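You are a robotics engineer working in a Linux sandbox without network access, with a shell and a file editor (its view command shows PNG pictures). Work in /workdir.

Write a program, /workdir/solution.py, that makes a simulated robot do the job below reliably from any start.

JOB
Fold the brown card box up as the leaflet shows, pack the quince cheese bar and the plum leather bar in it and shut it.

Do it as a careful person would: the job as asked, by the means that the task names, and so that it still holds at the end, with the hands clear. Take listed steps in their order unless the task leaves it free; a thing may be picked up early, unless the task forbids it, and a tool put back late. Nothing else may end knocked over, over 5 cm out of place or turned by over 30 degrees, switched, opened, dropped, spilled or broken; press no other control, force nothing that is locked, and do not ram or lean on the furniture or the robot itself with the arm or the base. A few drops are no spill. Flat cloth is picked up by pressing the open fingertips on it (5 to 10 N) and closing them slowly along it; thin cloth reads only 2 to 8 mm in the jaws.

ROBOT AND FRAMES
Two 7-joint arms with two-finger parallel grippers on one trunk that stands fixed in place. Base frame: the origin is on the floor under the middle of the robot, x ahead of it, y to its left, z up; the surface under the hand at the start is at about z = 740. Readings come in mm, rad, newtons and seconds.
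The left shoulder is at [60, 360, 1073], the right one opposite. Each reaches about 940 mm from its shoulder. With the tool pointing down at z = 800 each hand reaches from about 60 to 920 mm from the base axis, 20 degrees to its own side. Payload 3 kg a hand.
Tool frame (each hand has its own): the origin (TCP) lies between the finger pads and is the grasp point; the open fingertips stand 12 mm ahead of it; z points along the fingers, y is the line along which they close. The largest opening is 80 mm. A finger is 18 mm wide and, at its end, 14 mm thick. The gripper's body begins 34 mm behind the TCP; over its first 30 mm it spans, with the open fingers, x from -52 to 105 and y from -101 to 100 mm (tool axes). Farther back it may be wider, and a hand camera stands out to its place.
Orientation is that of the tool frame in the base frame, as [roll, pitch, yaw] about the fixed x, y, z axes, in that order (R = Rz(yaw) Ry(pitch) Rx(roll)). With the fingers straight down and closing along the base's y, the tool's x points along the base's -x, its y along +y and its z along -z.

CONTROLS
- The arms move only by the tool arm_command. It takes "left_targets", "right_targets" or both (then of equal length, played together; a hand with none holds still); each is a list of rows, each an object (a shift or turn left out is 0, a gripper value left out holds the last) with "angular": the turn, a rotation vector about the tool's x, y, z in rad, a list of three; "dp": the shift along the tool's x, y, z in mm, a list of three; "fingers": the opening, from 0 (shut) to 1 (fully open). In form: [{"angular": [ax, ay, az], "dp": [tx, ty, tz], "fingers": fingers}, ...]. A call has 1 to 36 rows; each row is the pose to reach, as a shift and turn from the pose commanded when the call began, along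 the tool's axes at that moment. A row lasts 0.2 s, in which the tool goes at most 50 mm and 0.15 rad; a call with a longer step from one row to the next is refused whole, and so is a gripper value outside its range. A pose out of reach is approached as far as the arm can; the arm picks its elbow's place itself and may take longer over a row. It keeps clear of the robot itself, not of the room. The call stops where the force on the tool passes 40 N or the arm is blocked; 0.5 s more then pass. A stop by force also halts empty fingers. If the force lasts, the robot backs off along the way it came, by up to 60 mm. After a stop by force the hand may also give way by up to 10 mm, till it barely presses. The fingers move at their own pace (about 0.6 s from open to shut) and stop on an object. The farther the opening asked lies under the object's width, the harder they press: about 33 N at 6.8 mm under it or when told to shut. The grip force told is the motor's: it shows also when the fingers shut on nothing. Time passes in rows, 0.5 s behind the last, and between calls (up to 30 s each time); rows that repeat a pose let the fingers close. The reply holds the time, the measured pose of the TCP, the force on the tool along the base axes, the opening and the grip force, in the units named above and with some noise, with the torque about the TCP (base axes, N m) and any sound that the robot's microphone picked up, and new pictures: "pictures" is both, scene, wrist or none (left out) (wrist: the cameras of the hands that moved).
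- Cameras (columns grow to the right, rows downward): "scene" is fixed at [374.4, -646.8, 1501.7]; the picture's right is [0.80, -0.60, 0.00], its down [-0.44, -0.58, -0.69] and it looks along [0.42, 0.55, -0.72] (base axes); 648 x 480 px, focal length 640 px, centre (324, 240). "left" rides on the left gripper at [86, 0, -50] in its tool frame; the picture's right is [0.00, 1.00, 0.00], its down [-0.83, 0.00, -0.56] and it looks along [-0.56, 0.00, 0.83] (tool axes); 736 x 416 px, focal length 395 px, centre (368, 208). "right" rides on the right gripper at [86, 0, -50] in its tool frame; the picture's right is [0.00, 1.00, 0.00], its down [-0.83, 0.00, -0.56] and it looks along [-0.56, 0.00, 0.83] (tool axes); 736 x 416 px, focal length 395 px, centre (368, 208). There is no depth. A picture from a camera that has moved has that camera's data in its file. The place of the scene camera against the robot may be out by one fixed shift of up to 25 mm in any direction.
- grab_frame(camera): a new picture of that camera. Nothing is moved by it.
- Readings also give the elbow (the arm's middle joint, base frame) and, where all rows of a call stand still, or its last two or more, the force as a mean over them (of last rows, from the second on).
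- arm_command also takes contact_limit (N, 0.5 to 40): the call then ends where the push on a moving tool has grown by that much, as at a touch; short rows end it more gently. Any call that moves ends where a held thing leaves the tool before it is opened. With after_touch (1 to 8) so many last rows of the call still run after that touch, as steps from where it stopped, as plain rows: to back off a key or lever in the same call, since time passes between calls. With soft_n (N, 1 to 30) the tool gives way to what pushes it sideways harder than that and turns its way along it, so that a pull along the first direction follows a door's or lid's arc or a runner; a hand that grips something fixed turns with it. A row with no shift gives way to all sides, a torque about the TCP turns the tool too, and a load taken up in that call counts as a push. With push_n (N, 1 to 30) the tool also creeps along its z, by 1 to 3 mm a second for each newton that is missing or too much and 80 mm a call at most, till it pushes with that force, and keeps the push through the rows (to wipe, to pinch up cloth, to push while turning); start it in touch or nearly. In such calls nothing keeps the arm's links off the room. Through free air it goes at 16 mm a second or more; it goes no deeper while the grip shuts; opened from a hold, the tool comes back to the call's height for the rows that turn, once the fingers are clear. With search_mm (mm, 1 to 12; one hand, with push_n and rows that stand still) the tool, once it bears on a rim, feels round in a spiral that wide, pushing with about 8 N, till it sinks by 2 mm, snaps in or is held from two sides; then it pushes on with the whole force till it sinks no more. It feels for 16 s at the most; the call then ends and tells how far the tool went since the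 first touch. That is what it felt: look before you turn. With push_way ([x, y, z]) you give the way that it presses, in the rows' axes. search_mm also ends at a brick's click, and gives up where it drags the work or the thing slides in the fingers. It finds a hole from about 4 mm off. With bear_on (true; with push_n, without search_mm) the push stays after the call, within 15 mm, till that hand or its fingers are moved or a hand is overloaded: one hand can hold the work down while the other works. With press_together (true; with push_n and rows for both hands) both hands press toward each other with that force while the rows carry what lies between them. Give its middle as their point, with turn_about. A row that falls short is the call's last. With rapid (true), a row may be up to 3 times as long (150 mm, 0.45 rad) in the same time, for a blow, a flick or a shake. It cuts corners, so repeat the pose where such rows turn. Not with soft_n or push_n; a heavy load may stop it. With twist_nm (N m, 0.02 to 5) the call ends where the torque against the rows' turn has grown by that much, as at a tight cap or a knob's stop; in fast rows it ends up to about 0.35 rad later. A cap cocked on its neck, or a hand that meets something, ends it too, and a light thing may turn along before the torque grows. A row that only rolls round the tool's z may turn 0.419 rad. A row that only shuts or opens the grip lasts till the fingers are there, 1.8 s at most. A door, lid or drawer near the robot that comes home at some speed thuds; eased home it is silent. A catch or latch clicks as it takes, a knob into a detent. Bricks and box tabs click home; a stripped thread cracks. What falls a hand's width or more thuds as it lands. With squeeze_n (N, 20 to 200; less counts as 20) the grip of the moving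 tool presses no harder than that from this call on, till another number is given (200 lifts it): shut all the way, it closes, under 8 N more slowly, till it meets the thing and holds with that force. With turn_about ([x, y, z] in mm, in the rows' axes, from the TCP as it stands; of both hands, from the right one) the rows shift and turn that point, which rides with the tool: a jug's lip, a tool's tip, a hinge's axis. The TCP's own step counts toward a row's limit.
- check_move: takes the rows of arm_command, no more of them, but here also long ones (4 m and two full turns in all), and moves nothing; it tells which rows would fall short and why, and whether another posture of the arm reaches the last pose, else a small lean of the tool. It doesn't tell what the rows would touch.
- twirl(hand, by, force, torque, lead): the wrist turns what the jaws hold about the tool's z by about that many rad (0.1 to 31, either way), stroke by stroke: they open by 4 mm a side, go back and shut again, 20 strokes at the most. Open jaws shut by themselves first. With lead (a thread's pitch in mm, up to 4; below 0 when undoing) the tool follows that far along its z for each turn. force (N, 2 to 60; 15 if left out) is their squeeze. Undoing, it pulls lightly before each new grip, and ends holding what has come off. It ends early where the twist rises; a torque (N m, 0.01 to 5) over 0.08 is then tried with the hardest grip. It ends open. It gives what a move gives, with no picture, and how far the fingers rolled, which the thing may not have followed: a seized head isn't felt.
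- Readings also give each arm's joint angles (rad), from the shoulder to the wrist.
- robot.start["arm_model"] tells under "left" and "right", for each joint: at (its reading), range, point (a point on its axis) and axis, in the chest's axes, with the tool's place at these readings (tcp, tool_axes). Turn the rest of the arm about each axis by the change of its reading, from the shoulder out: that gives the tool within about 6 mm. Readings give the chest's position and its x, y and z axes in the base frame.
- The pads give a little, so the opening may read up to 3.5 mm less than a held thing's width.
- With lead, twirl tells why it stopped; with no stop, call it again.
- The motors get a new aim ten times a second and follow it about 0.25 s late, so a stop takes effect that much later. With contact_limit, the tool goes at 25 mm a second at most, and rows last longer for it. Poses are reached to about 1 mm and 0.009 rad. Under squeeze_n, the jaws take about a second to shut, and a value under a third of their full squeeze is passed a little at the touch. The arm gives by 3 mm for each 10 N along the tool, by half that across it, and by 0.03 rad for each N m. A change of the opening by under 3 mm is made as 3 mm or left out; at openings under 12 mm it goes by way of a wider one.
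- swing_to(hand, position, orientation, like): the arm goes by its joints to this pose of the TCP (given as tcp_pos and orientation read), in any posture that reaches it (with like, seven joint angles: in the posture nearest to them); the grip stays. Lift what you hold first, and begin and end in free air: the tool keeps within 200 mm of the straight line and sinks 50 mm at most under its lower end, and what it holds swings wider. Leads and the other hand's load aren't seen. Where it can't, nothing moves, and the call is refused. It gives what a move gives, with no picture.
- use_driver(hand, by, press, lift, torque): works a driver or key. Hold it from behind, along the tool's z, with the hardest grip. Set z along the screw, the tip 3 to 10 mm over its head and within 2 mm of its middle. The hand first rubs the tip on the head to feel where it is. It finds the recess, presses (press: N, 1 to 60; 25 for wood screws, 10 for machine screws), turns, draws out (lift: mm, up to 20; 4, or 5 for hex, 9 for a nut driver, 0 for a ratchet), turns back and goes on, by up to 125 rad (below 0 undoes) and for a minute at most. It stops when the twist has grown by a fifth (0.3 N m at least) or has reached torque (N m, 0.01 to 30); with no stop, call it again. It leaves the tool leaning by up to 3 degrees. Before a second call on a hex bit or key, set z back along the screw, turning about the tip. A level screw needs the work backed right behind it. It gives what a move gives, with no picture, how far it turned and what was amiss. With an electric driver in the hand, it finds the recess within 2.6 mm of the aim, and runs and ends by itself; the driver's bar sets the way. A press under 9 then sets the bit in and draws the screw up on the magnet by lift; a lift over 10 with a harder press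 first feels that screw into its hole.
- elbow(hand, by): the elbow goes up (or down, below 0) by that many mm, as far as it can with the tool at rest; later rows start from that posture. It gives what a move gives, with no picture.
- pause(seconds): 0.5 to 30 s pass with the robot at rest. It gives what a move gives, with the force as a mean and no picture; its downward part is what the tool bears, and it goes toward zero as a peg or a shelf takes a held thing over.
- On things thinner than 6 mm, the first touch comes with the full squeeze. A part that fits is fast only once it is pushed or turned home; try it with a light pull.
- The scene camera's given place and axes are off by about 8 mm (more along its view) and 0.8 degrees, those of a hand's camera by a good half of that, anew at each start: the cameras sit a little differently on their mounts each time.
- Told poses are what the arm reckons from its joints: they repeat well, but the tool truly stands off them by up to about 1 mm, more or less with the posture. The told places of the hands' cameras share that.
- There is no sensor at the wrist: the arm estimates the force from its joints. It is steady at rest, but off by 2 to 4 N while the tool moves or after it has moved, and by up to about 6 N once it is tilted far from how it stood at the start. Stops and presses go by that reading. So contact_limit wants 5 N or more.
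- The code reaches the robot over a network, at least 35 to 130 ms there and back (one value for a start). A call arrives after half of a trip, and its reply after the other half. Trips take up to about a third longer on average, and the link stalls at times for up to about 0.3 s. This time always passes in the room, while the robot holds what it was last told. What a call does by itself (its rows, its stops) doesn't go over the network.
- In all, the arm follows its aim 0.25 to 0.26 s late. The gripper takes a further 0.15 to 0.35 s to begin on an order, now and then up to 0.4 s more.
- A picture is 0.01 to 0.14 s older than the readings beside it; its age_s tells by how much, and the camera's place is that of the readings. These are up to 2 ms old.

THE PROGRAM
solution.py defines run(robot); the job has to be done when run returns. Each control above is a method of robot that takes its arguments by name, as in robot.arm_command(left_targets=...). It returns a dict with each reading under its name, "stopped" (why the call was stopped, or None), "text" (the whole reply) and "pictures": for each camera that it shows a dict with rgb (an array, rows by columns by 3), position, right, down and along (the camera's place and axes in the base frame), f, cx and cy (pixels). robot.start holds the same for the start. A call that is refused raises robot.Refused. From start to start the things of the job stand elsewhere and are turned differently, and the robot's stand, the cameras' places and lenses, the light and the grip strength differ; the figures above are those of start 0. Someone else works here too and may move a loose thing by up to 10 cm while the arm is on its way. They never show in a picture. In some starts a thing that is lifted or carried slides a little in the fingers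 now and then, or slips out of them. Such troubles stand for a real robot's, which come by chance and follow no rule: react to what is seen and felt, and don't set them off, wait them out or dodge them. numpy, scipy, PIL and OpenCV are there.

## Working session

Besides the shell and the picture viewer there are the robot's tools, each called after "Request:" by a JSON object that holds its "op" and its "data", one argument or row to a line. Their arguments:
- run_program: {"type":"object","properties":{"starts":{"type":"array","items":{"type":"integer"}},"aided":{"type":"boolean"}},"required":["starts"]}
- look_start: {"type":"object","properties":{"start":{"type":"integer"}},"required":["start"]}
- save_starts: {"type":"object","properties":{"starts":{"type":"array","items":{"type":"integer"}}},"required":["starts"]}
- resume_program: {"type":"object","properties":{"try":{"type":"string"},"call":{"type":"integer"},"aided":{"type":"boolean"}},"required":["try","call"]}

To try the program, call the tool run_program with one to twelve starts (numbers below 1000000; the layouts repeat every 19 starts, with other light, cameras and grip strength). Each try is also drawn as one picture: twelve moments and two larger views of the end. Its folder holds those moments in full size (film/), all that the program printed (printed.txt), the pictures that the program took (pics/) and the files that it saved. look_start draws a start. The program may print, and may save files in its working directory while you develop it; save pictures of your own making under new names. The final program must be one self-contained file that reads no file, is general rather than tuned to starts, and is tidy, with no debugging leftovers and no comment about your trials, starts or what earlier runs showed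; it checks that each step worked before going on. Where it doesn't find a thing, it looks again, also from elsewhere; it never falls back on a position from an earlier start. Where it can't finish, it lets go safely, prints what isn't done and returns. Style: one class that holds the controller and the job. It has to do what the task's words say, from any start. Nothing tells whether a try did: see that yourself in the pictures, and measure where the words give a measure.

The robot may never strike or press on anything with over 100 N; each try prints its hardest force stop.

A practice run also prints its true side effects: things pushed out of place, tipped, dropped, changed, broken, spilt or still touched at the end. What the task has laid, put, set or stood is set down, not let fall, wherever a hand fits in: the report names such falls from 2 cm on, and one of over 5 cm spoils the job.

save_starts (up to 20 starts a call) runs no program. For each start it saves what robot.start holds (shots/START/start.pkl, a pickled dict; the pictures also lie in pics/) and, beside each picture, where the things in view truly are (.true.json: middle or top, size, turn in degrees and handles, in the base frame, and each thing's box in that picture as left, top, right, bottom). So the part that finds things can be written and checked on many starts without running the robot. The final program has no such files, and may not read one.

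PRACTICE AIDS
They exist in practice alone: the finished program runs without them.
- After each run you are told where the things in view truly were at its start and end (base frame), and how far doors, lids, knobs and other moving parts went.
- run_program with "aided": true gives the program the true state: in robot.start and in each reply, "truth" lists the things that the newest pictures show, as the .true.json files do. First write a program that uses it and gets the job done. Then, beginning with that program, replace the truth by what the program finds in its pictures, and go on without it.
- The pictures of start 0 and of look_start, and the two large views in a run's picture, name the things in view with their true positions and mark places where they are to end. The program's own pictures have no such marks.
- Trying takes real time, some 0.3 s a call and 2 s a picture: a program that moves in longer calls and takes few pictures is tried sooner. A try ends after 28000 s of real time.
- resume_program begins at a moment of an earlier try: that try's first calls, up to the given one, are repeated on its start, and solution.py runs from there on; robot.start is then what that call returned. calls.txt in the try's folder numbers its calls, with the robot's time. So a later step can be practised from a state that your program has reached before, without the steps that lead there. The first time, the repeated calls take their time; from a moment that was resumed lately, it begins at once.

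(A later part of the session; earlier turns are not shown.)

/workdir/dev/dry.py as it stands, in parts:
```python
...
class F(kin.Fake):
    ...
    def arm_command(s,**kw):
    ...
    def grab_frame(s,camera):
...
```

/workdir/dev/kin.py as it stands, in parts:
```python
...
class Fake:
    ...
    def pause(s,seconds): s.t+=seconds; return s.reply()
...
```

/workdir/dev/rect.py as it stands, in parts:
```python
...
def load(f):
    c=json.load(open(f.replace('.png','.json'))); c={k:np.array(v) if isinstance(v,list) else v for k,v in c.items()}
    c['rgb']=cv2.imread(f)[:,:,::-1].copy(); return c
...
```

View /workdir/runs/057_start2102/film.png

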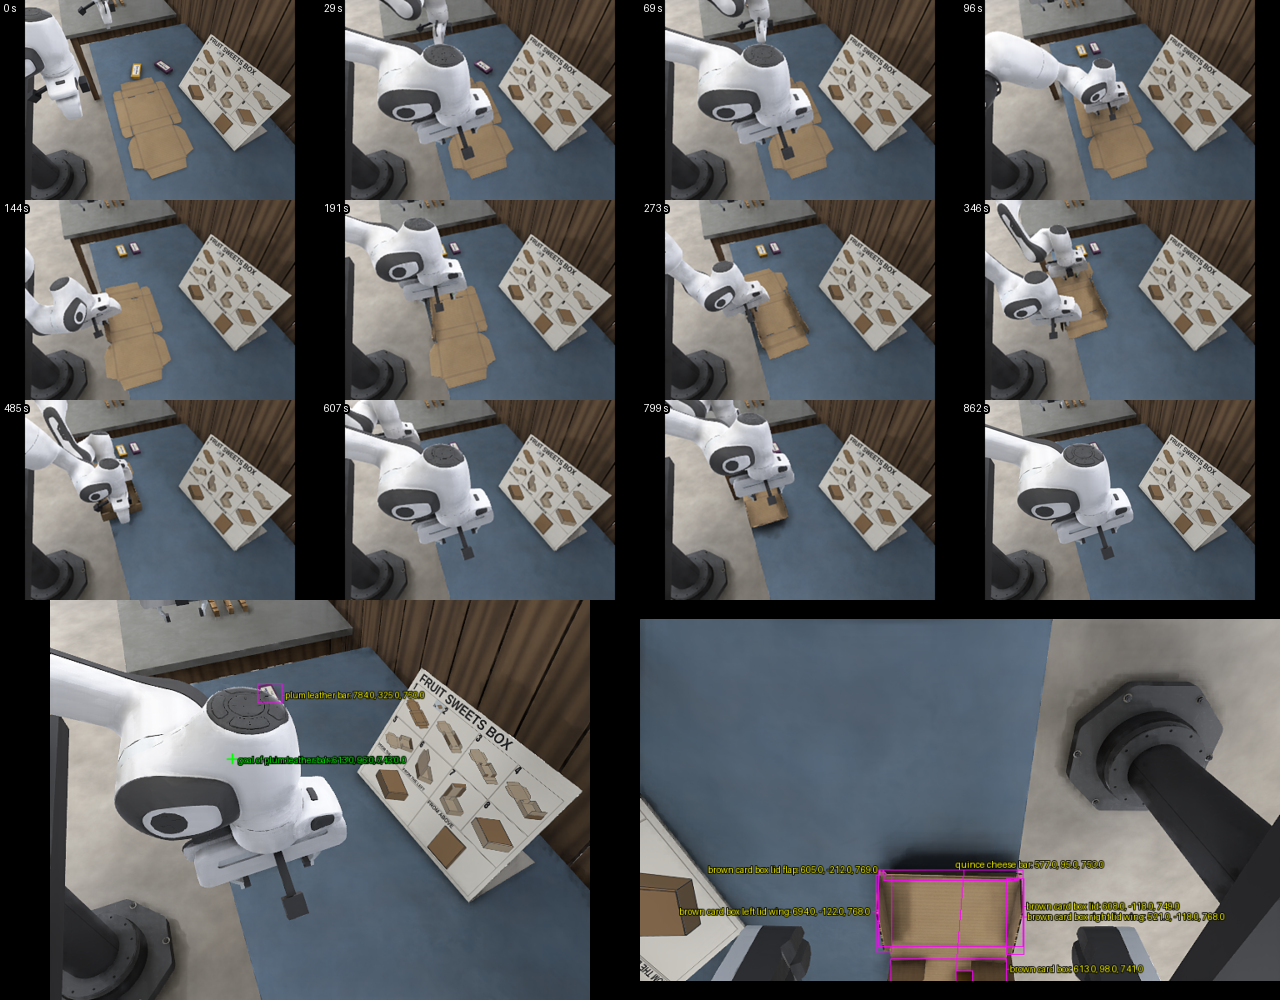

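```bash
cd /workdir/runs/057_start2102; ls; ls pics | tail -50 | tr '\n' ' '; tail -110 calls.txt | cut -c1-200
```

```text
calls.txt
film
film.png
pics
printed.txt
solution.py
362_right.json 362_right.png 368_right.json 368_right.png 375_right.json 375_right.png 377_right.json 377_right.png 378_right.json 378_right.png 380_left.json 380_left.png 384_right.json 384_right.png 386_right.json 386_right.png 391_right.json 391_right.png 393_left.json 393_left.png 395_left.json 395_left.png 398_right.json 398_right.png 401_left.json 401_left.png 405_right.json 405_right.png 407_left.json 407_left.png 410_right.json 410_right.png 412_left.json 412_left.png 415_right.json 415_right.png 417_left.json 417_left.png 420_right.json 420_right.png 422_left.json 422_left.png 425_right.json 425_right.png 428_left.json 428_left.png 432_right.json 432_right.png 434_right.json 434_right.png 282 631.9 s arm_command
283 635.7 s arm_command
284 638.8 s arm_command
285 638.9 s grab_frame
286 639.3 s grab_frame
287 641.9 s arm_command
288 649.1 s arm_command
289 655.7 s pause
290 658.3 s arm_command
291 660.3 s arm_command
292 660.4 s grab_frame
293 663.1 s arm_command
294 670.3 s arm_command
295 676.9 s pause
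296 679.3 s arm_command
297 681.3 s arm_command
298 681.5 s grab_frame
299 683.9 s arm_command
300 685.5 s arm_command
301 685.7 s grab_frame
302 692.1 s arm_command
303 693.3 s arm_command
304 699.3 s arm_command
305 700.5 s arm_command
306 701.5 s arm_command
307 704.4 s arm_command
308 704.5 s grab_frame
309 709.7 s arm_command
310 710.9 s arm_command
311 714.7 s arm_command
312 717.7 s arm_command
313 720.1 s arm_command
314 720.2 s grab_frame
315 720.6 s grab_frame
316 723.3 s arm_command
317 730.5 s arm_command
318 737.1 s pause
319 739.6 s arm_command
320 741.6 s arm_command
321 741.8 s grab_frame
322 744.4 s arm_command
323 751.6 s arm_command
324 758.2 s pause
325 760.6 s arm_command
326 762.7 s arm_command
327 762.8 s grab_frame
328 764.8 s arm_command
329 764.9 s grab_frame
330 765.1 s grab_frame
331 768.7 s arm_command
332 768.8 s grab_frame
333 772.4 s arm_command
334 774.2 s arm_command
335 776.1 s arm_command
336 776.2 s grab_frame
337 778.9 s arm_command
338 779.0 s grab_frame
339 780.7 s arm_command
340 781.9 s arm_command
341 783.8 s arm_command
342 784.8 s arm_command
343 785.1 s grab_frame
344 788.2 s arm_command
345 788.4 s grab_frame
346 790.0 s arm_command
347 790.1 s grab_frame
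348 793.9 s arm_command
349 794.9 s arm_command
350 795.0 s grab_frame
351 798.7 s arm_command
352 798.9 s grab_frame
353 802.4 s arm_command
354 803.4 s arm_command
355 804.8 s arm_command
356 805.0 s grab_frame
357 808.5 s arm_command
358 808.6 s grab_frame
359 812.2 s arm_command
360 813.2 s arm_command
361 813.4 s grab_frame
362 816.9 s arm_command
363 817.0 s grab_frame
364 820.6 s arm_command
365 821.7 s arm_command
366 821.8 s grab_frame
367 825.3 s arm_command
368 825.5 s grab_frame
369 829.1 s arm_command
370 830.1 s arm_command
371 830.2 s grab_frame
372 833.8 s arm_command
373 833.9 s grab_frame
374 837.5 s arm_command
375 838.5 s arm_command
376 838.6 s grab_frame
377 842.4 s arm_command
378 842.6 s grab_frame
379 845.6 s arm_command
380 847.5 s arm_command
381 848.9 s arm_command
382 849.0 s grab_frame
383 850.5 s arm_command
384 850.7 s grab_frame
385 852.2 s arm_command
386 853.4 s arm_command
387 854.9 s arm_command
388 856.1 s arm_command
389 857.2 s arm_command
390 860.0 s arm_command
391 862.2 s arm_command
```

```bash
cd /workdir/runs/057_start2102; python3 - <<'EOF'
import cv2,numpy as np,json
names=['378_right','380_left','384_right','386_right','391_right','393_left','395_left','398_right','401_left','405_right','407_left','428_left']
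ims=[]
for n in names:
    im=cv2.imread('pics/%s.png'%n); cv2.putText(im,n,(10,25),0,.8,(0,255,255),2); ims.append(cv2.resize(im,(552,312)))
    j=json.load(open('pics/%s.json'%n)); print(n,{k:(np.round(v,2).tolist() if isinstance(v,list) else v) for k,v in j.items()})
cv2.imwrite('/workdir/pics/f2102.png',np.vstack([np.hstack(ims[i:i+3]) for i in range(0,12,3)]))
EOF
```

```text
378_right {'position': [611.8, -315.1, 1020.4], 'right': [-1.0, 0.0, -0.0], 'down': [0.0, 0.83, 0.56], 'along': [0.0, 0.56, -0.83], 'f': 394.6, 'cx': 368.0, 'cy': 208.0, 'age_s': 0.032}
380_left {'position': [564.3, 332.9, 999.1], 'right': [0.05, 1.0, 0.0], 'down': [0.83, -0.04, 0.56], 'along': [0.56, -0.03, -0.83], 'f': 394.6, 'cx': 368.0, 'cy': 208.0, 'age_s': 0.038}
384_right {'position': [611.9, -315.3, 1020.4], 'right': [-1.0, 0.0, -0.0], 'down': [0.0, 0.83, 0.56], 'along': [0.0, 0.56, -0.83], 'f': 394.6, 'cx': 368.0, 'cy': 208.0, 'age_s': 0.02}
386_right {'position': [611.8, -315.3, 1020.4], 'right': [-1.0, 0.0, -0.0], 'down': [0.0, 0.83, 0.56], 'along': [0.0, 0.56, -0.83], 'f': 394.6, 'cx': 368.0, 'cy': 208.0, 'age_s': 0.044}
391_right {'position': [611.9, -315.2, 1020.4], 'right': [-1.0, 0.0, -0.0], 'down': [0.0, 0.83, 0.56], 'along': [0.0, 0.56, -0.83], 'f': 394.6, 'cx': 368.0, 'cy': 208.0, 'age_s': 0.043}
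393_left {'position': [460.2, 143.9, 999.2], 'right': [0.48, 0.88, 0.0], 'down': [0.73, -0.4, 0.56], 'along': [0.49, -0.27, -0.83], 'f': 394.6, 'cx': 368.0, 'cy': 208.0, 'age_s': 0.019}
395_left {'position': [471.4, 188.1, 999.0], 'right': [0.38, 0.92, -0.0], 'down': [0.76, -0.31, 0.57], 'along': [0.52, -0.22, -0.82], 'f': 394.6, 'cx': 368.0, 'cy': 208.0, 'age_s': 0.044}
398_right {'position': [611.7, -315.2, 1020.5], 'right': [-1.0, 0.0, -0.0], 'down': [0.0, 0.83, 0.56], 'along': [0.0, 0.56, -0.83], 'f': 394.6, 'cx': 368.0, 'cy': 208.0, 'age_s': 0.035}
401_left {'position': [477.0, 183.4, 999.7], 'right': [0.39, 0.92, -0.0], 'down': [0.76, -0.32, 0.56], 'along': [0.52, -0.22, -0.83], 'f': 394.6, 'cx': 368.0, 'cy': 208.0, 'age_s': 0.044}
405_right {'position': [600.6, -302.5, 1020.1], 'right': [-1.0, 0.03, -0.0], 'down': [0.02, 0.83, 0.56], 'along': [0.02, 0.56, -0.83], 'f': 394.6, 'cx': 368.0, 'cy': 208.0, 'age_s': 0.03}
407_left {'position': [462.9, 184.3, 997.8], 'right': [0.4, 0.92, 0.0], 'down': [0.75, -0.33, 0.57], 'along': [0.52, -0.23, -0.82], 'f': 394.6, 'cx': 368.0, 'cy': 208.0, 'age_s': 0.039}
428_left {'position': [462.6, 179.6, 1000.2], 'right': [0.41, 0.91, -0.0], 'down': [0.75, -0.34, 0.57], 'along': [0.52, -0.23, -0.82], 'f': 394.6, 'cx': 368.0, 'cy': 208.0, 'age_s': 0.039}
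```

View /workdir/pics/f2102.png

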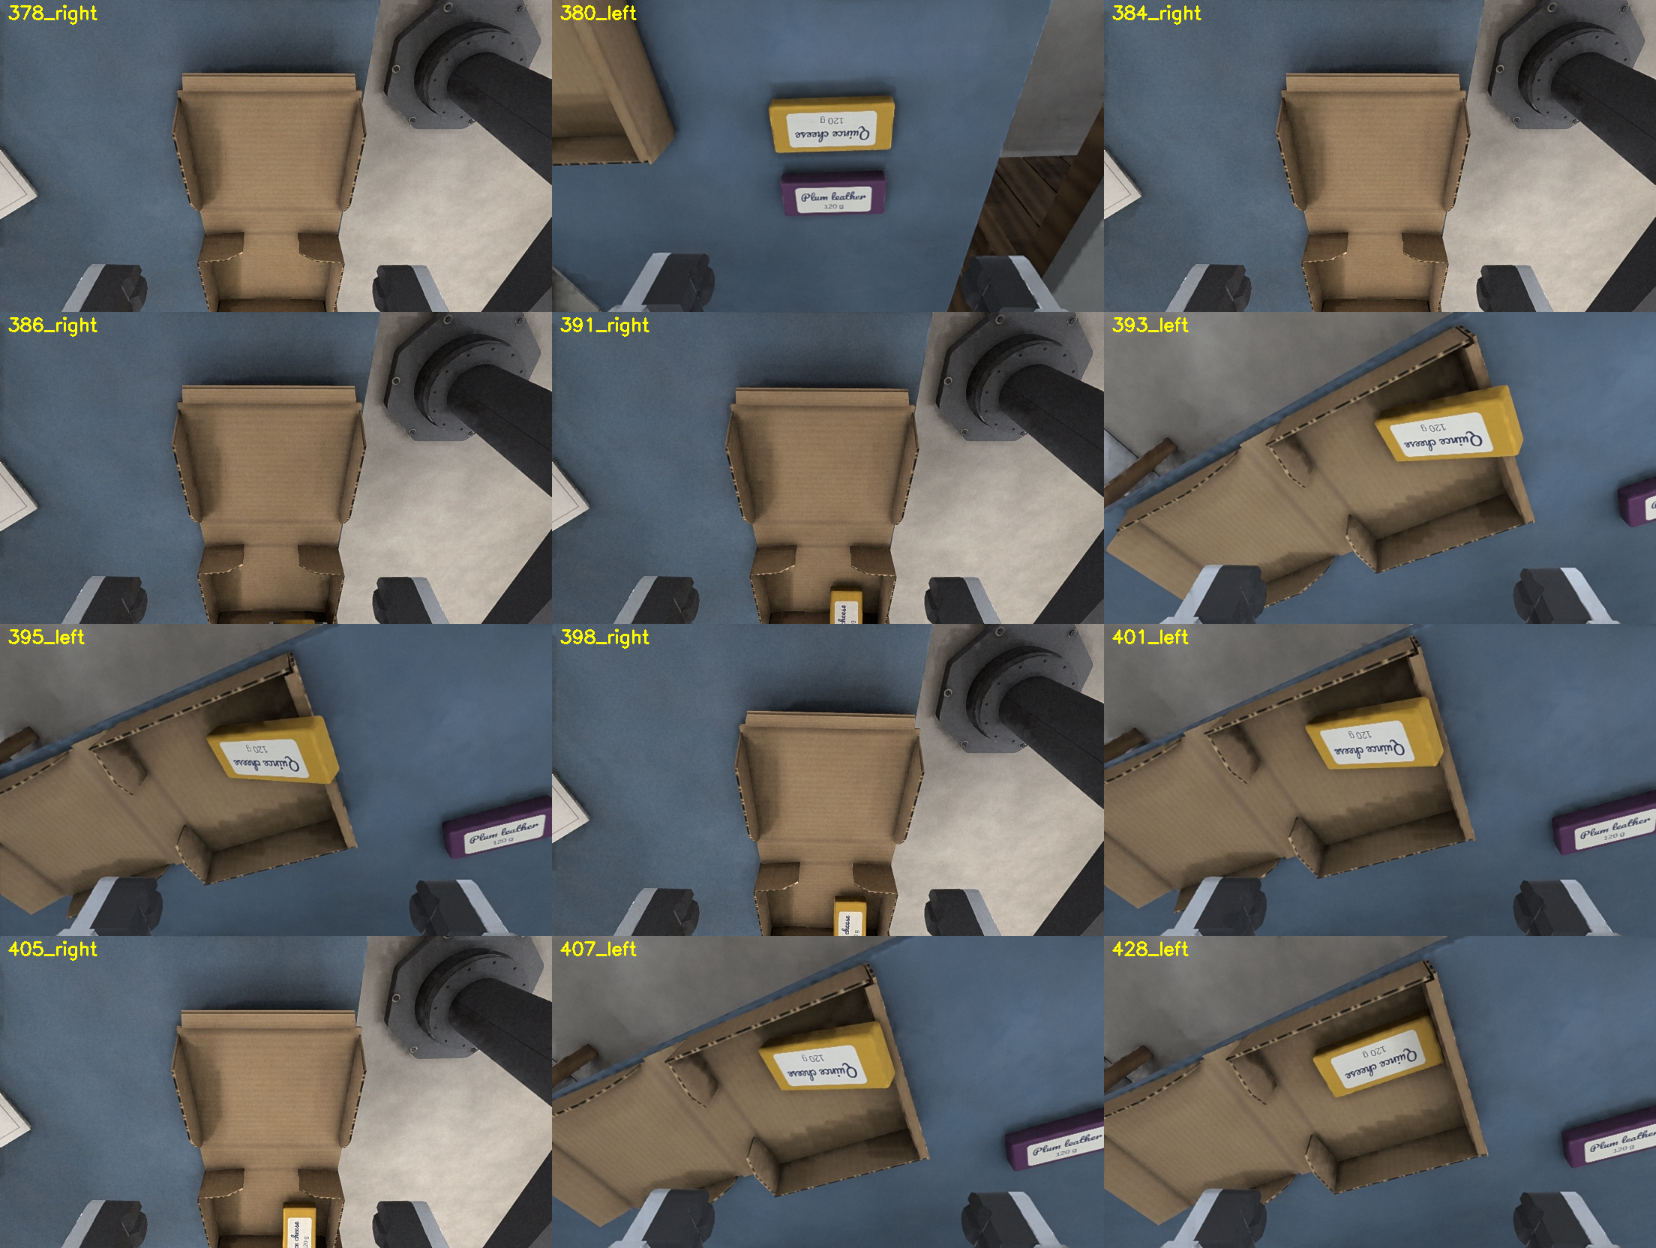

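```bash
cd /workdir; cp solution.py dev/final_057.py; cat > solution.py <<'EOF'
import numpy as np
def run(robot):
    def show(tag):
        r=robot.grab_frame(camera='left')
        print(tag,[ (t['name'],t.get('centre'),t.get('yaw')) for t in r.get('truth',[]) if 'bar' in t['name']])
    print(robot.start['left_tcp_pos'],robot.start['left_orientation'],robot.start['left_opening'])
    show('above')
    r=robot.arm_command(left_targets=[{'dp':[0,0,4*k]} for k in (1,2,3,4,5,5.5)],contact_limit=8)
    r=robot.arm_command(left_targets=[{'fingers':0}],squeeze_n=20)
    print(r['left_tcp_pos'],r['left_opening']); show('gripped')
    r=robot.arm_command(left_targets=[{'dp':[0,0,-30]},{'dp':[0,0,-62]}],squeeze_n=20)
    print(r['left_tcp_pos'],r['left_opening']); show('lifted')
    r=robot.pause(seconds=3); show('later')
EOF
```

```text
(no output)
```

Request:
{"op": "resume_program", "data": {
  "try": "057_start2102",
  "call": 333,
  "aided": true
}}

```text
start 2102: the program ran to its end; ended at 781 s after 8 calls; force stops 0; side effects: sk quince bar is still touched; picture: runs/058_start2102/film.png
truly, at the start (base frame, mm): brown card box middle [701.0, -136.0, 741.0], turned 177.0 degrees; quince cheese bar middle [732.0, 117.0, 750.0], turned -113.0 degrees; brown card box inside top [701.0, -138.0, 743.0], turned 177.0 degrees; plum leather bar middle [885.0, 94.0, 750.0], turned 111.0 degrees; brown card box right back ear middle [581.0, -240.0, 741.0], turned to 0.0 degrees (shut 90.0, open 0.0); brown card box right lid wing middle [585.0, -350.0, 741.0], turned to 0.0 degrees (shut 90.0, open 0.0); brown card box right side middle [586.0, -130.0, 741.0], turned to 0.0 degrees (shut 90.0, open 0.0); brown card box inner wall middle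 [709.0, 29.0, 741.0], turned to 0.0 degrees (shut 90.0, open 0.0); brown card box wall top middle [708.0, 2.0, 741.0], turned to -0.0 degrees (shut 90.0, open 0.0); brown card box right front ear middle [591.0, -18.0, 741.0], turned to -0.0 degrees (shut 90.0, open 0.0); brown card box back wall middle [696.0, -246.0, 741.0], turned to -0.0 degrees (shut 90.0, open 0.0); brown card box front wall middle [707.0, -25.0, 741.0], turned to -0.0 degrees (shut 90.0, open 0.0); brown card box lid middle [691.0, -352.0, 741.0], turned to 0.0 degrees (shut 90.0, open 0.0); brown card box left front ear middle [822.0, -29.0, 741.0], turned to -0.0 degrees (shut 90.0, open 0.0); brown card box lid flap middle [686.0, -453.0, 741.0], turned to 0.0 degrees (shut 90.0, open 0.0)
truly, at the end (base frame, mm): brown card box middle [616.0, 85.0, 741.0], turned 180.0 degrees; quince cheese bar middle [697.0, 383.0, 808.0], turned -87.0 degrees; brown card box inside top [616.0, 83.0, 743.0], turned 180.0 degrees; plum leather bar middle [784.0, 325.0, 750.0], turned 90.0 degrees; brown card box left front ear middle [678.0, 168.0, 765.0], turned to 89.6 degrees (shut 90.0, open 0.0); brown card box front wall middle [616.0, 171.0, 766.0], turned to 89.5 degrees (shut 90.0, open 0.0); brown card box inner wall middle [616.0, 164.0, 767.0], turned to 98.1 degrees (shut 90.0, open 0.0); brown card box lid flap middle [615.0, -225.0, 767.0], turned to 47.0 degrees (shut 90.0, open 0.0); brown card box right front ear middle [554.0, 168.0, 766.0], turned to 89.6 degrees (shut 90.0, open 0.0); brown card box right lid wing middle [529.0, -134.0, 767.0], turned to 92.3 degrees (shut 90.0, open 0.0); brown card box left lid wing middle [701.0, -134.0, 767.0], turned to 92.6 degrees (shut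 90.0, open 0.0); brown card box lid middle [615.0, -132.0, 748.0], turned to -0.9 degrees (shut 90.0, open 0.0); brown card box left side middle [707.0, 84.0, 766.0], turned to 90.3 degrees (shut 90.0, open 0.0); brown card box right side middle [524.0, 85.0, 766.0], turned to 89.2 degrees (shut 90.0, open 0.0); brown card box back wall middle [616.0, -26.0, 743.0], turned to 3.7 degrees (shut 90.0, open 0.0); brown card box right back ear middle [551.0, -2.0, 766.0], turned to 83.4 degrees (shut 90.0, open 0.0)
truly, parts that move: brown card box right back ear turns from 90 (shut) to 0 (open) degrees: 0 at the start, -26.3 to 147.2 on the way, 83.4 at the end; brown card box right lid wing turns from 90 (shut) to 0 (open) degrees: 0 at the start, 0 to 155.5 on the way, 92.3 at the end; brown card box right side turns from 90 (shut) to 0 (open) degrees: 0 at the start, 0 to 145.7 on the way, 89.2 at the end; brown card box inner wall turns from 90 (shut) to 0 (open) degrees: 0 at the start, 0 to 111.2 on the way, 98.1 at the end; brown card box wall top turns from 90 (shut) to 0 (open) degrees: -0 at the start, -0.1 to 98 on the way, 80.9 at the end; brown card box right front ear turns from 90 (shut) to 0 (open) degrees: -0 at the start, -26.3 to 147 on the way, 89.6 at the end; brown card box back wall turns from 90 (shut) to 0 (open) degrees: -0 at the start, -0.2 to 89.4 on the way, 3.7 at the end; brown card box front wall turns from 90 (shut) to 0 (open) degrees: -0 at the start, -0.9 to 90.7 on the way, 89.5 at the end
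[699.4, 327.1, 782.1] [-3.142, -0.002, 1.56] 69.9
above [('quince cheese bar', [692.0, 382.0, 750.0], -91.0), ('plum leather bar', [784.0, 325.0, 750.0], 90.0)]
[699.4, 326.6, 760.1] 48.1
gripped [('quince cheese bar', [697.0, 383.0, 750.0], -87.0), ('plum leather bar', [784.0, 325.0, 750.0], 90.0)]
[699.1, 327.2, 821.7] 48.0
lifted [('quince cheese bar', [697.0, 383.0, 809.0], -87.0), ('plum leather bar', [784.0, 325.0, 750.0], 90.0)]
later [('quince cheese bar', [697.0, 383.0, 808.0], -87.0), ('plum leather bar', [784.0, 325.0, 750.0], 90.0)]
```

```bash
cd /workdir; cp dev/final_057.py solution.py; ls runs/058_start2102/pics | tail; python3 - <<'EOF'
import cv2,numpy as np,glob
fs=sorted(glob.glob('runs/058_start2102/pics/*_left.png'))[-4:]
ims=[cv2.imread(f) for f in fs]
cv2.imwrite('pics/g2102.png',np.vstack([np.hstack(ims[:2]),np.hstack(ims[2:])]))
EOF
```

```text
383_left.json
383_left.png
386_left.json
386_left.png
388_left.json
388_left.png
390_left.json
390_left.png
```

View /workdir/pics/g2102.png

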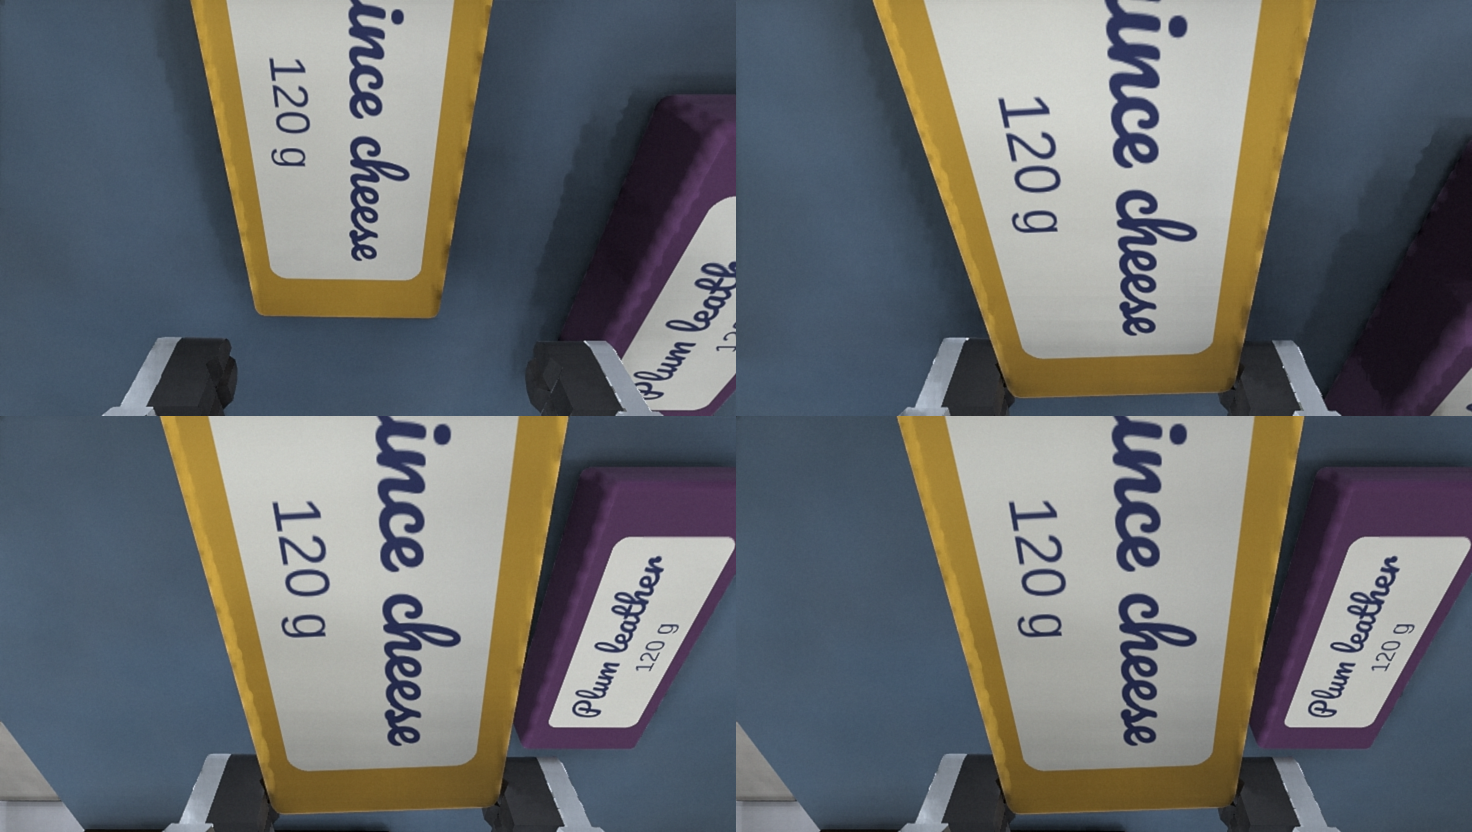

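```bash
cd /workdir; cat dev/hook.py; echo -----; cat dev/x2.py; echo -----; cat dev/mk.py; ls runs/057_start2102/pics | head -30 | tr '\n' ' '; ls dev
```

```text
# ---- development only
import pickle, traceback
NAMES = {'front wall': 'front', 'wall top': 'top', 'inner wall': 'inner', 'back wall': 'back', 'lid': 'lid', 'lid flap': 'flap'}
for _w, _s in (('right', -1), ('left', 1)):
    NAMES.update({_w + ' side': ('side', _s), _w + ' lid wing': ('wing', _s), _w + ' front ear': ('ear', _s, 1), _w + ' back ear': ('ear', _s, -1)})
def short(k): return k if isinstance(k, str) else k[0][0] + ''.join('+' if v > 0 else '-' for v in k[1:])
class Spy:
    def __init__(s, robot):
        s.robot = robot; s.start = robot.start; s.Refused = robot.Refused; s.T = {}; s.n = 0; s.log = []; s.note(robot.start)
    def note(s, r):
        for t in r.get('truth') or []: s.T[t['name'].replace('brown card box ', '')] = t
    def __getattr__(s, name):
        def call(**kw):
            r = getattr(s.robot, name)(**kw); s.n += 1; s.note(r)
            if name == 'grab_frame': return r
            if name == 'swing_to': s.say('  !! %d swing %s' % (s.n, kw['hand']), True)
            for l in r['text'].split('\n'):
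                if any(w in l for w in ('reach', 'heard', 'stopped')): s.say('  !! %d %s' % (s.n, l[:170]), True)
            s.say('    c%d t%.0f ' % (s.n, r['time_s']) + ' '.join('%s%s o%.1f F%s q%.1f/%.1f/%.1f' % (h[0], np.round(r[h + '_tcp_pos']).astype(int).tolist(), r[h + '_opening'], np.round(r[h + '_ft_force']).astype(int).tolist(), *[r[h + '_joint angles'][k] for k in (2, 4, 5)]) for h in SIDE if h + '_targets' in kw or kw.get('hand') == h)
                  + ' ' + ' '.join('%s=%.1f' % (short(NAMES[k]), t['now']) for k, t in s.T.items() if k in NAMES and abs(t['now']) > 1.5) + (' box%s' % (s.T['brown card box']['centre'] + [s.T['brown card box']['yaw']]) if 'brown card box' in s.T else ''))
            return r
        return call
    def say(s, text, loud=False):
        open('trace.txt', 'a').write(text + '\n')
        if loud: open('loud.txt', 'a').write(text + '\n')
class Dev(BoxPacker):
    HELP = False
    def truth(self):
        T = self.robot.T
        if 'brown card box' not in T: return None
        b = T['brown card box']; st = {'x': b['centre'][0], 'y': b['centre'][1], 'yaw': wrap(b['yaw'] - 180)}
        st.update({v: T[k]['now'] for k, v in NAMES.items() if k in T})
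        return st
    def picture(self, hand):
        view = super().picture(hand)
        self.robot.log.append({'n': self.robot.n, 'hand': hand, 'position': view['position'], 'state': dict(self.state), 'truth': self.truth(), 'warmth': dict(self.card_warmth), 'edge': (self.edge, self.table_end),
                               'reply': {k: v for k, v in self.reply.items() if k not in ('pictures', 'text', 'truth')}, 'bars': {n: self.robot.T.get(n) for n in BARS}, 'stack': [f.name for f in traceback.extract_stack()[-6:-1]]})
        return view
    def locate(self, view, loose):
        state, share = super().locate(view, loose)
        self.robot.log[-1].update(loose=loose, result=dict(state), share=share)
        t = self.truth()
        msg = '  look %d %s t%.0f sh%.2f (%.0f %.0f %.1f) ' % (self.robot.n, view['hand'][0], self.reply['time_s'], share, state['x'] - self.edge, state['y'], wrap(state['yaw'])) + ' '.join('%s=%.0f' % (short(k), state[k]) for k in loose)
        if t is None: self.robot.say(msg, share < .8); return state, share
        err = {k: wrap(state.get(k, 0) - t[k]) for k in ('x', 'y', 'yaw', *loose) if k in t}
        bad = share < .66 or any(abs(v) > (3.5 if k in ('x', 'y') else 2 if k == 'yaw' else 6) for k, v in err.items())
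        self.robot.say(msg + ' err ' + ' '.join('%s%.1f' % (short(k), v) for k, v in err.items()) + (' BAD' if bad else ''), bad)
        if bad and self.HELP:
            self.robot.say('     truth ' + ' '.join('%s=%.0f' % (short(k), v) for k, v in t.items() if abs(v) > 2))
            return {**state, **{k: (v if abs(v) > 3 or k in ('x', 'y', 'yaw') else 0) for k, v in t.items()}}, 1
        return state, share
    def ear_angle(self, view, ear):
        a = super().ear_angle(view, ear); t = self.truth()
        self.robot.log[-1].setdefault('ears', []).append(ear)
        if t is None or ear not in t: self.robot.say('  ear %s %.0f' % (short(ear), a)); return a
        self.robot.say('  ear %s %.0f true %.1f' % (short(ear), a, t[ear]), abs(a - t[ear]) > 4)
        return t[ear] if self.HELP else a
    def find_bar(self, name):
        bar = super().find_bar(name); t = self.robot.T.get(name)
        err = (bar['x'] - t['centre'][0], bar['y'] - t['centre'][1], wrap(bar['yaw'] - t['yaw'], 180)) if t else (0, 0, 0)
        self.robot.say('  bar %d %s (%.0f %.0f %.0f) misfit %.1f err %.1f %.1f %.1f' % (self.robot.n, name[0], bar['x'], bar['y'], bar['yaw'], bar['misfit'], *err), max(map(abs, err)) > 3.5)
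        return bar
    def survey(self, *a):
        super().survey(*a); t = self.truth() or self.state
        self.robot.say('survey t%.0f edge %.0f end %.0f err %.1f %.1f %.1f' % (self.reply['time_s'], self.edge, self.table_end, *[wrap(self.state[k] - t[k]) for k in ('x', 'y', 'yaw')]), True)
    def step(self, lack, *a):
        n = self.robot.n
        super().step(lack, *a); t = self.truth() or self.state
        new = {k: round(v) for k, v in t.items() if k in PANELS}; old = getattr(self, 'shown', {}); self.shown = new
        self.robot.say('ok c%d t%.0f %s | ' % (self.robot.n, self.reply['time_s'], lack.replace(' is not', '').replace(' does not', '').replace('the ', '')) + ' '.join('%s=%d' % (short(k), v) for k, v in new.items() if abs(v - old.get(k, 0)) > 2), True)
        self.keep()
    def keep(self):
        pickle.dump(self.robot.log, open('log.pkl', 'wb'))
        self.marks = getattr(self, 'marks', {}); self.marks[self.robot.n] = {k: getattr(self, k) for k in ('state', 'card_warmth', 'edge', 'table_end', 'bars', 'aim')}
        self.marks[self.robot.n] = pickle.loads(pickle.dumps(self.marks[self.robot.n]))
        pickle.dump(self.marks, open('marks.pkl', 'wb'))
def run(robot):
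    j = Dev(Spy(robot))
    try: j.work()
    finally: j.keep()
-----
def run(robot):
    j = resumed(robot)
    try:
        loose = {'front': range(15, 94, 3), 'top': (0, 50), 'inner': (0, 28, 55)}
        j.step('the front wall is not locked', ('right', 215, loose),
                  lambda _: j.state['front'] > 80 and j.clicks, (66, -60, -180, 12), j.close_front)
    except (Hitch, Stuck) as e: print(e)
    finally: j.keep()
-----
"""mk.py RUN:MARK ... -> dev/_marks.py with the controller's memory at these marks"""
import sys,pickle,base64,glob
M=[]
for a in sys.argv[1:]:
    run,n=a.split(':'); d=f'/workdir/runs/{run.replace("_","_start")}'
    m=pickle.load(open(d+'/marks.pkl','rb'))[int(n)]
    t=[float(l.split()[1]) for l in open(d+'/calls.txt') if l.split()[0]==n][0]
    M.append((t,m)); print(a,t)
open('/workdir/dev/_marks.py','w').write(f'''
import base64
MARKS = pickle.loads(base64.b64decode({base64.b64encode(pickle.dumps(M))!r}))
def resumed(robot):
    j = Dev(Spy(robot))
    m = min(MARKS, key=lambda m: abs(m[0] - robot.start['time_s']) + sum(np.linalg.norm(m[1]['aim'][h][0] - j.aim[h][0]) for h in SIDE))[1]
    for k in ('state', 'card_warmth', 'edge', 'table_end', 'bars'): setattr(j, k, m[k])
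    return j
''')
000_left.json 000_left.png 000_right.json 000_right.png 000_scene.json 000_scene.png 004_right.json 004_right.png 006_right.json 006_right.png 009_right.json 009_right.png 012_left.json 012_left.png 015_left.json 015_left.png 017_left.json 017_left.png 020_left.json 020_left.png 033_left.json 033_left.png 035_left.json 035_left.png 044_left.json 044_left.png 056_left.json 056_left.png 060_right.json 060_right.png _marks.py
base.py
clk.py
close.py
col.py
dry.py
e1.py
e2.py
e3.py
e4.py
ed.py
edges.py
final_057.py
flapchk.py
geo.py
hook.py
job.py
jq.py
kin.py
lay.py
lid.py
lv.py
mk.py
mont.py
po.py
rect.py
t1.py
tr.py
vt.py
x1.py
x2.py
x3.py
```

```bash
cd /workdir; cat runs/05[146]_start*/trace.txt runs/04[58]_start*/trace.txt | grep "^  bar" | awk '{for(i=1;i<=NF;i++) if($i=="misfit") print $(i+1)}' | sort -n | awk '{a[NR]=$1} END{print NR, a[int(NR*.5)], a[int(NR*.9)], a[int(NR*.97)], a[NR]}'; grep -H "^  bar" runs/05[146]_start*/trace.txt runs/04[58]_start*/trace.txt | awk '{for(i=1;i<=NF;i++) if($i=="misfit" && $(i+1)>1.8) print}' | sed 's/runs.//;s/.trace.txt//' | head -40; grep -h "Moving the" runs/05[1467]_start*/printed.txt runs/04[58]_start*/printed.txt | sed 's/quince cheese\|plum leather/X/g; s/row [0-9]*//' | cut -c1-130 | sort | uniq -c
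```

```text
494 0.7 0.9 2.1 3.2
051_start1027:  bar 324 q (587 76 87) misfit 2.4 err 3.3 -2.6 -3.6
051_start1089:  bar 310 q (583 74 88) misfit 2.7 err 0.8 -1.3 -0.8
051_start1115:  bar 318 q (631 76 89) misfit 2.2 err 0.5 -1.6 -0.7
051_start1201:  bar 325 q (587 79 87) misfit 2.1 err 4.0 -0.8 -1.6
054_start1338:  bar 329 q (584 78 88) misfit 2.2 err 4.2 -1.5 -1.6
054_start1358:  bar 340 q (585 72 88) misfit 1.9 err 1.6 -1.5 -1.7
054_start1421:  bar 329 q (581 80 87) misfit 2.1 err 0.0 1.4 -2.7
054_start1462:  bar 316 q (587 79 88) misfit 2.3 err 1.8 -1.3 -1.7
054_start1482:  bar 332 q (583 81 91) misfit 2.2 err 1.9 -1.1 -0.2
056_start1650:  bar 309 q (583 77 88) misfit 2.3 err 0.9 -1.3 -1.9
056_start1792:  bar 342 q (587 76 88) misfit 2.4 err 4.5 -1.5 -2.4
056_start1831:  bar 348 q (578 80 87) misfit 2.8 err 0.2 0.5 -2.8
056_start1831:  bar 361 q (577 81 90) misfit 3.2 err 0.1 -0.3 -1.8
056_start1831:  bar 374 q (577 81 90) misfit 2.5 err -0.2 0.2 -1.4
045_start0:  bar 321 q (587 81 89) misfit 2.0 err 3.5 -1.4 -1.2
045_start1:  bar 331 q (576 79 89) misfit 2.2 err 1.0 0.2 -2.0
045_start3:  bar 315 q (582 79 86) misfit 2.0 err 0.1 0.6 -1.5
048_start236:  bar 319 q (577 81 88) misfit 2.1 err 0.7 -0.4 -1.0
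048_start296:  bar 323 q (582 80 95) misfit 2.1 err 0.3 1.4 -1.4
048_start316:  bar 362 q (584 72 89) misfit 1.9 err 5.1 -0.6 -1.1
048_start338:  bar 312 q (581 75 88) misfit 2.9 err 1.7 0.2 -1.9
048_start378:  bar 314 q (629 81 89) misfit 2.2 err -0.1 0.0 -1.1
      6 Moving the X bar: the X bar is not in the fingers
      4 Moving the X bar: the left hand was stopped: stopped in  (left hand): the force on the tool changed by as much as was asked; the c
      8 Moving the X bar: the left hand was stopped: stopped in  (left hand): the force on the tool passed its limit at 40 N (the readings
      1 Moving the X bar: the left hand was stopped: stopped in  (left hand): the force on the tool passed its limit at 47 N (the readings
     16 Moving the X bar: the left hand was stopped: stopped in  (left hand): the held thing left the tool; the commanded pose is now the 
```

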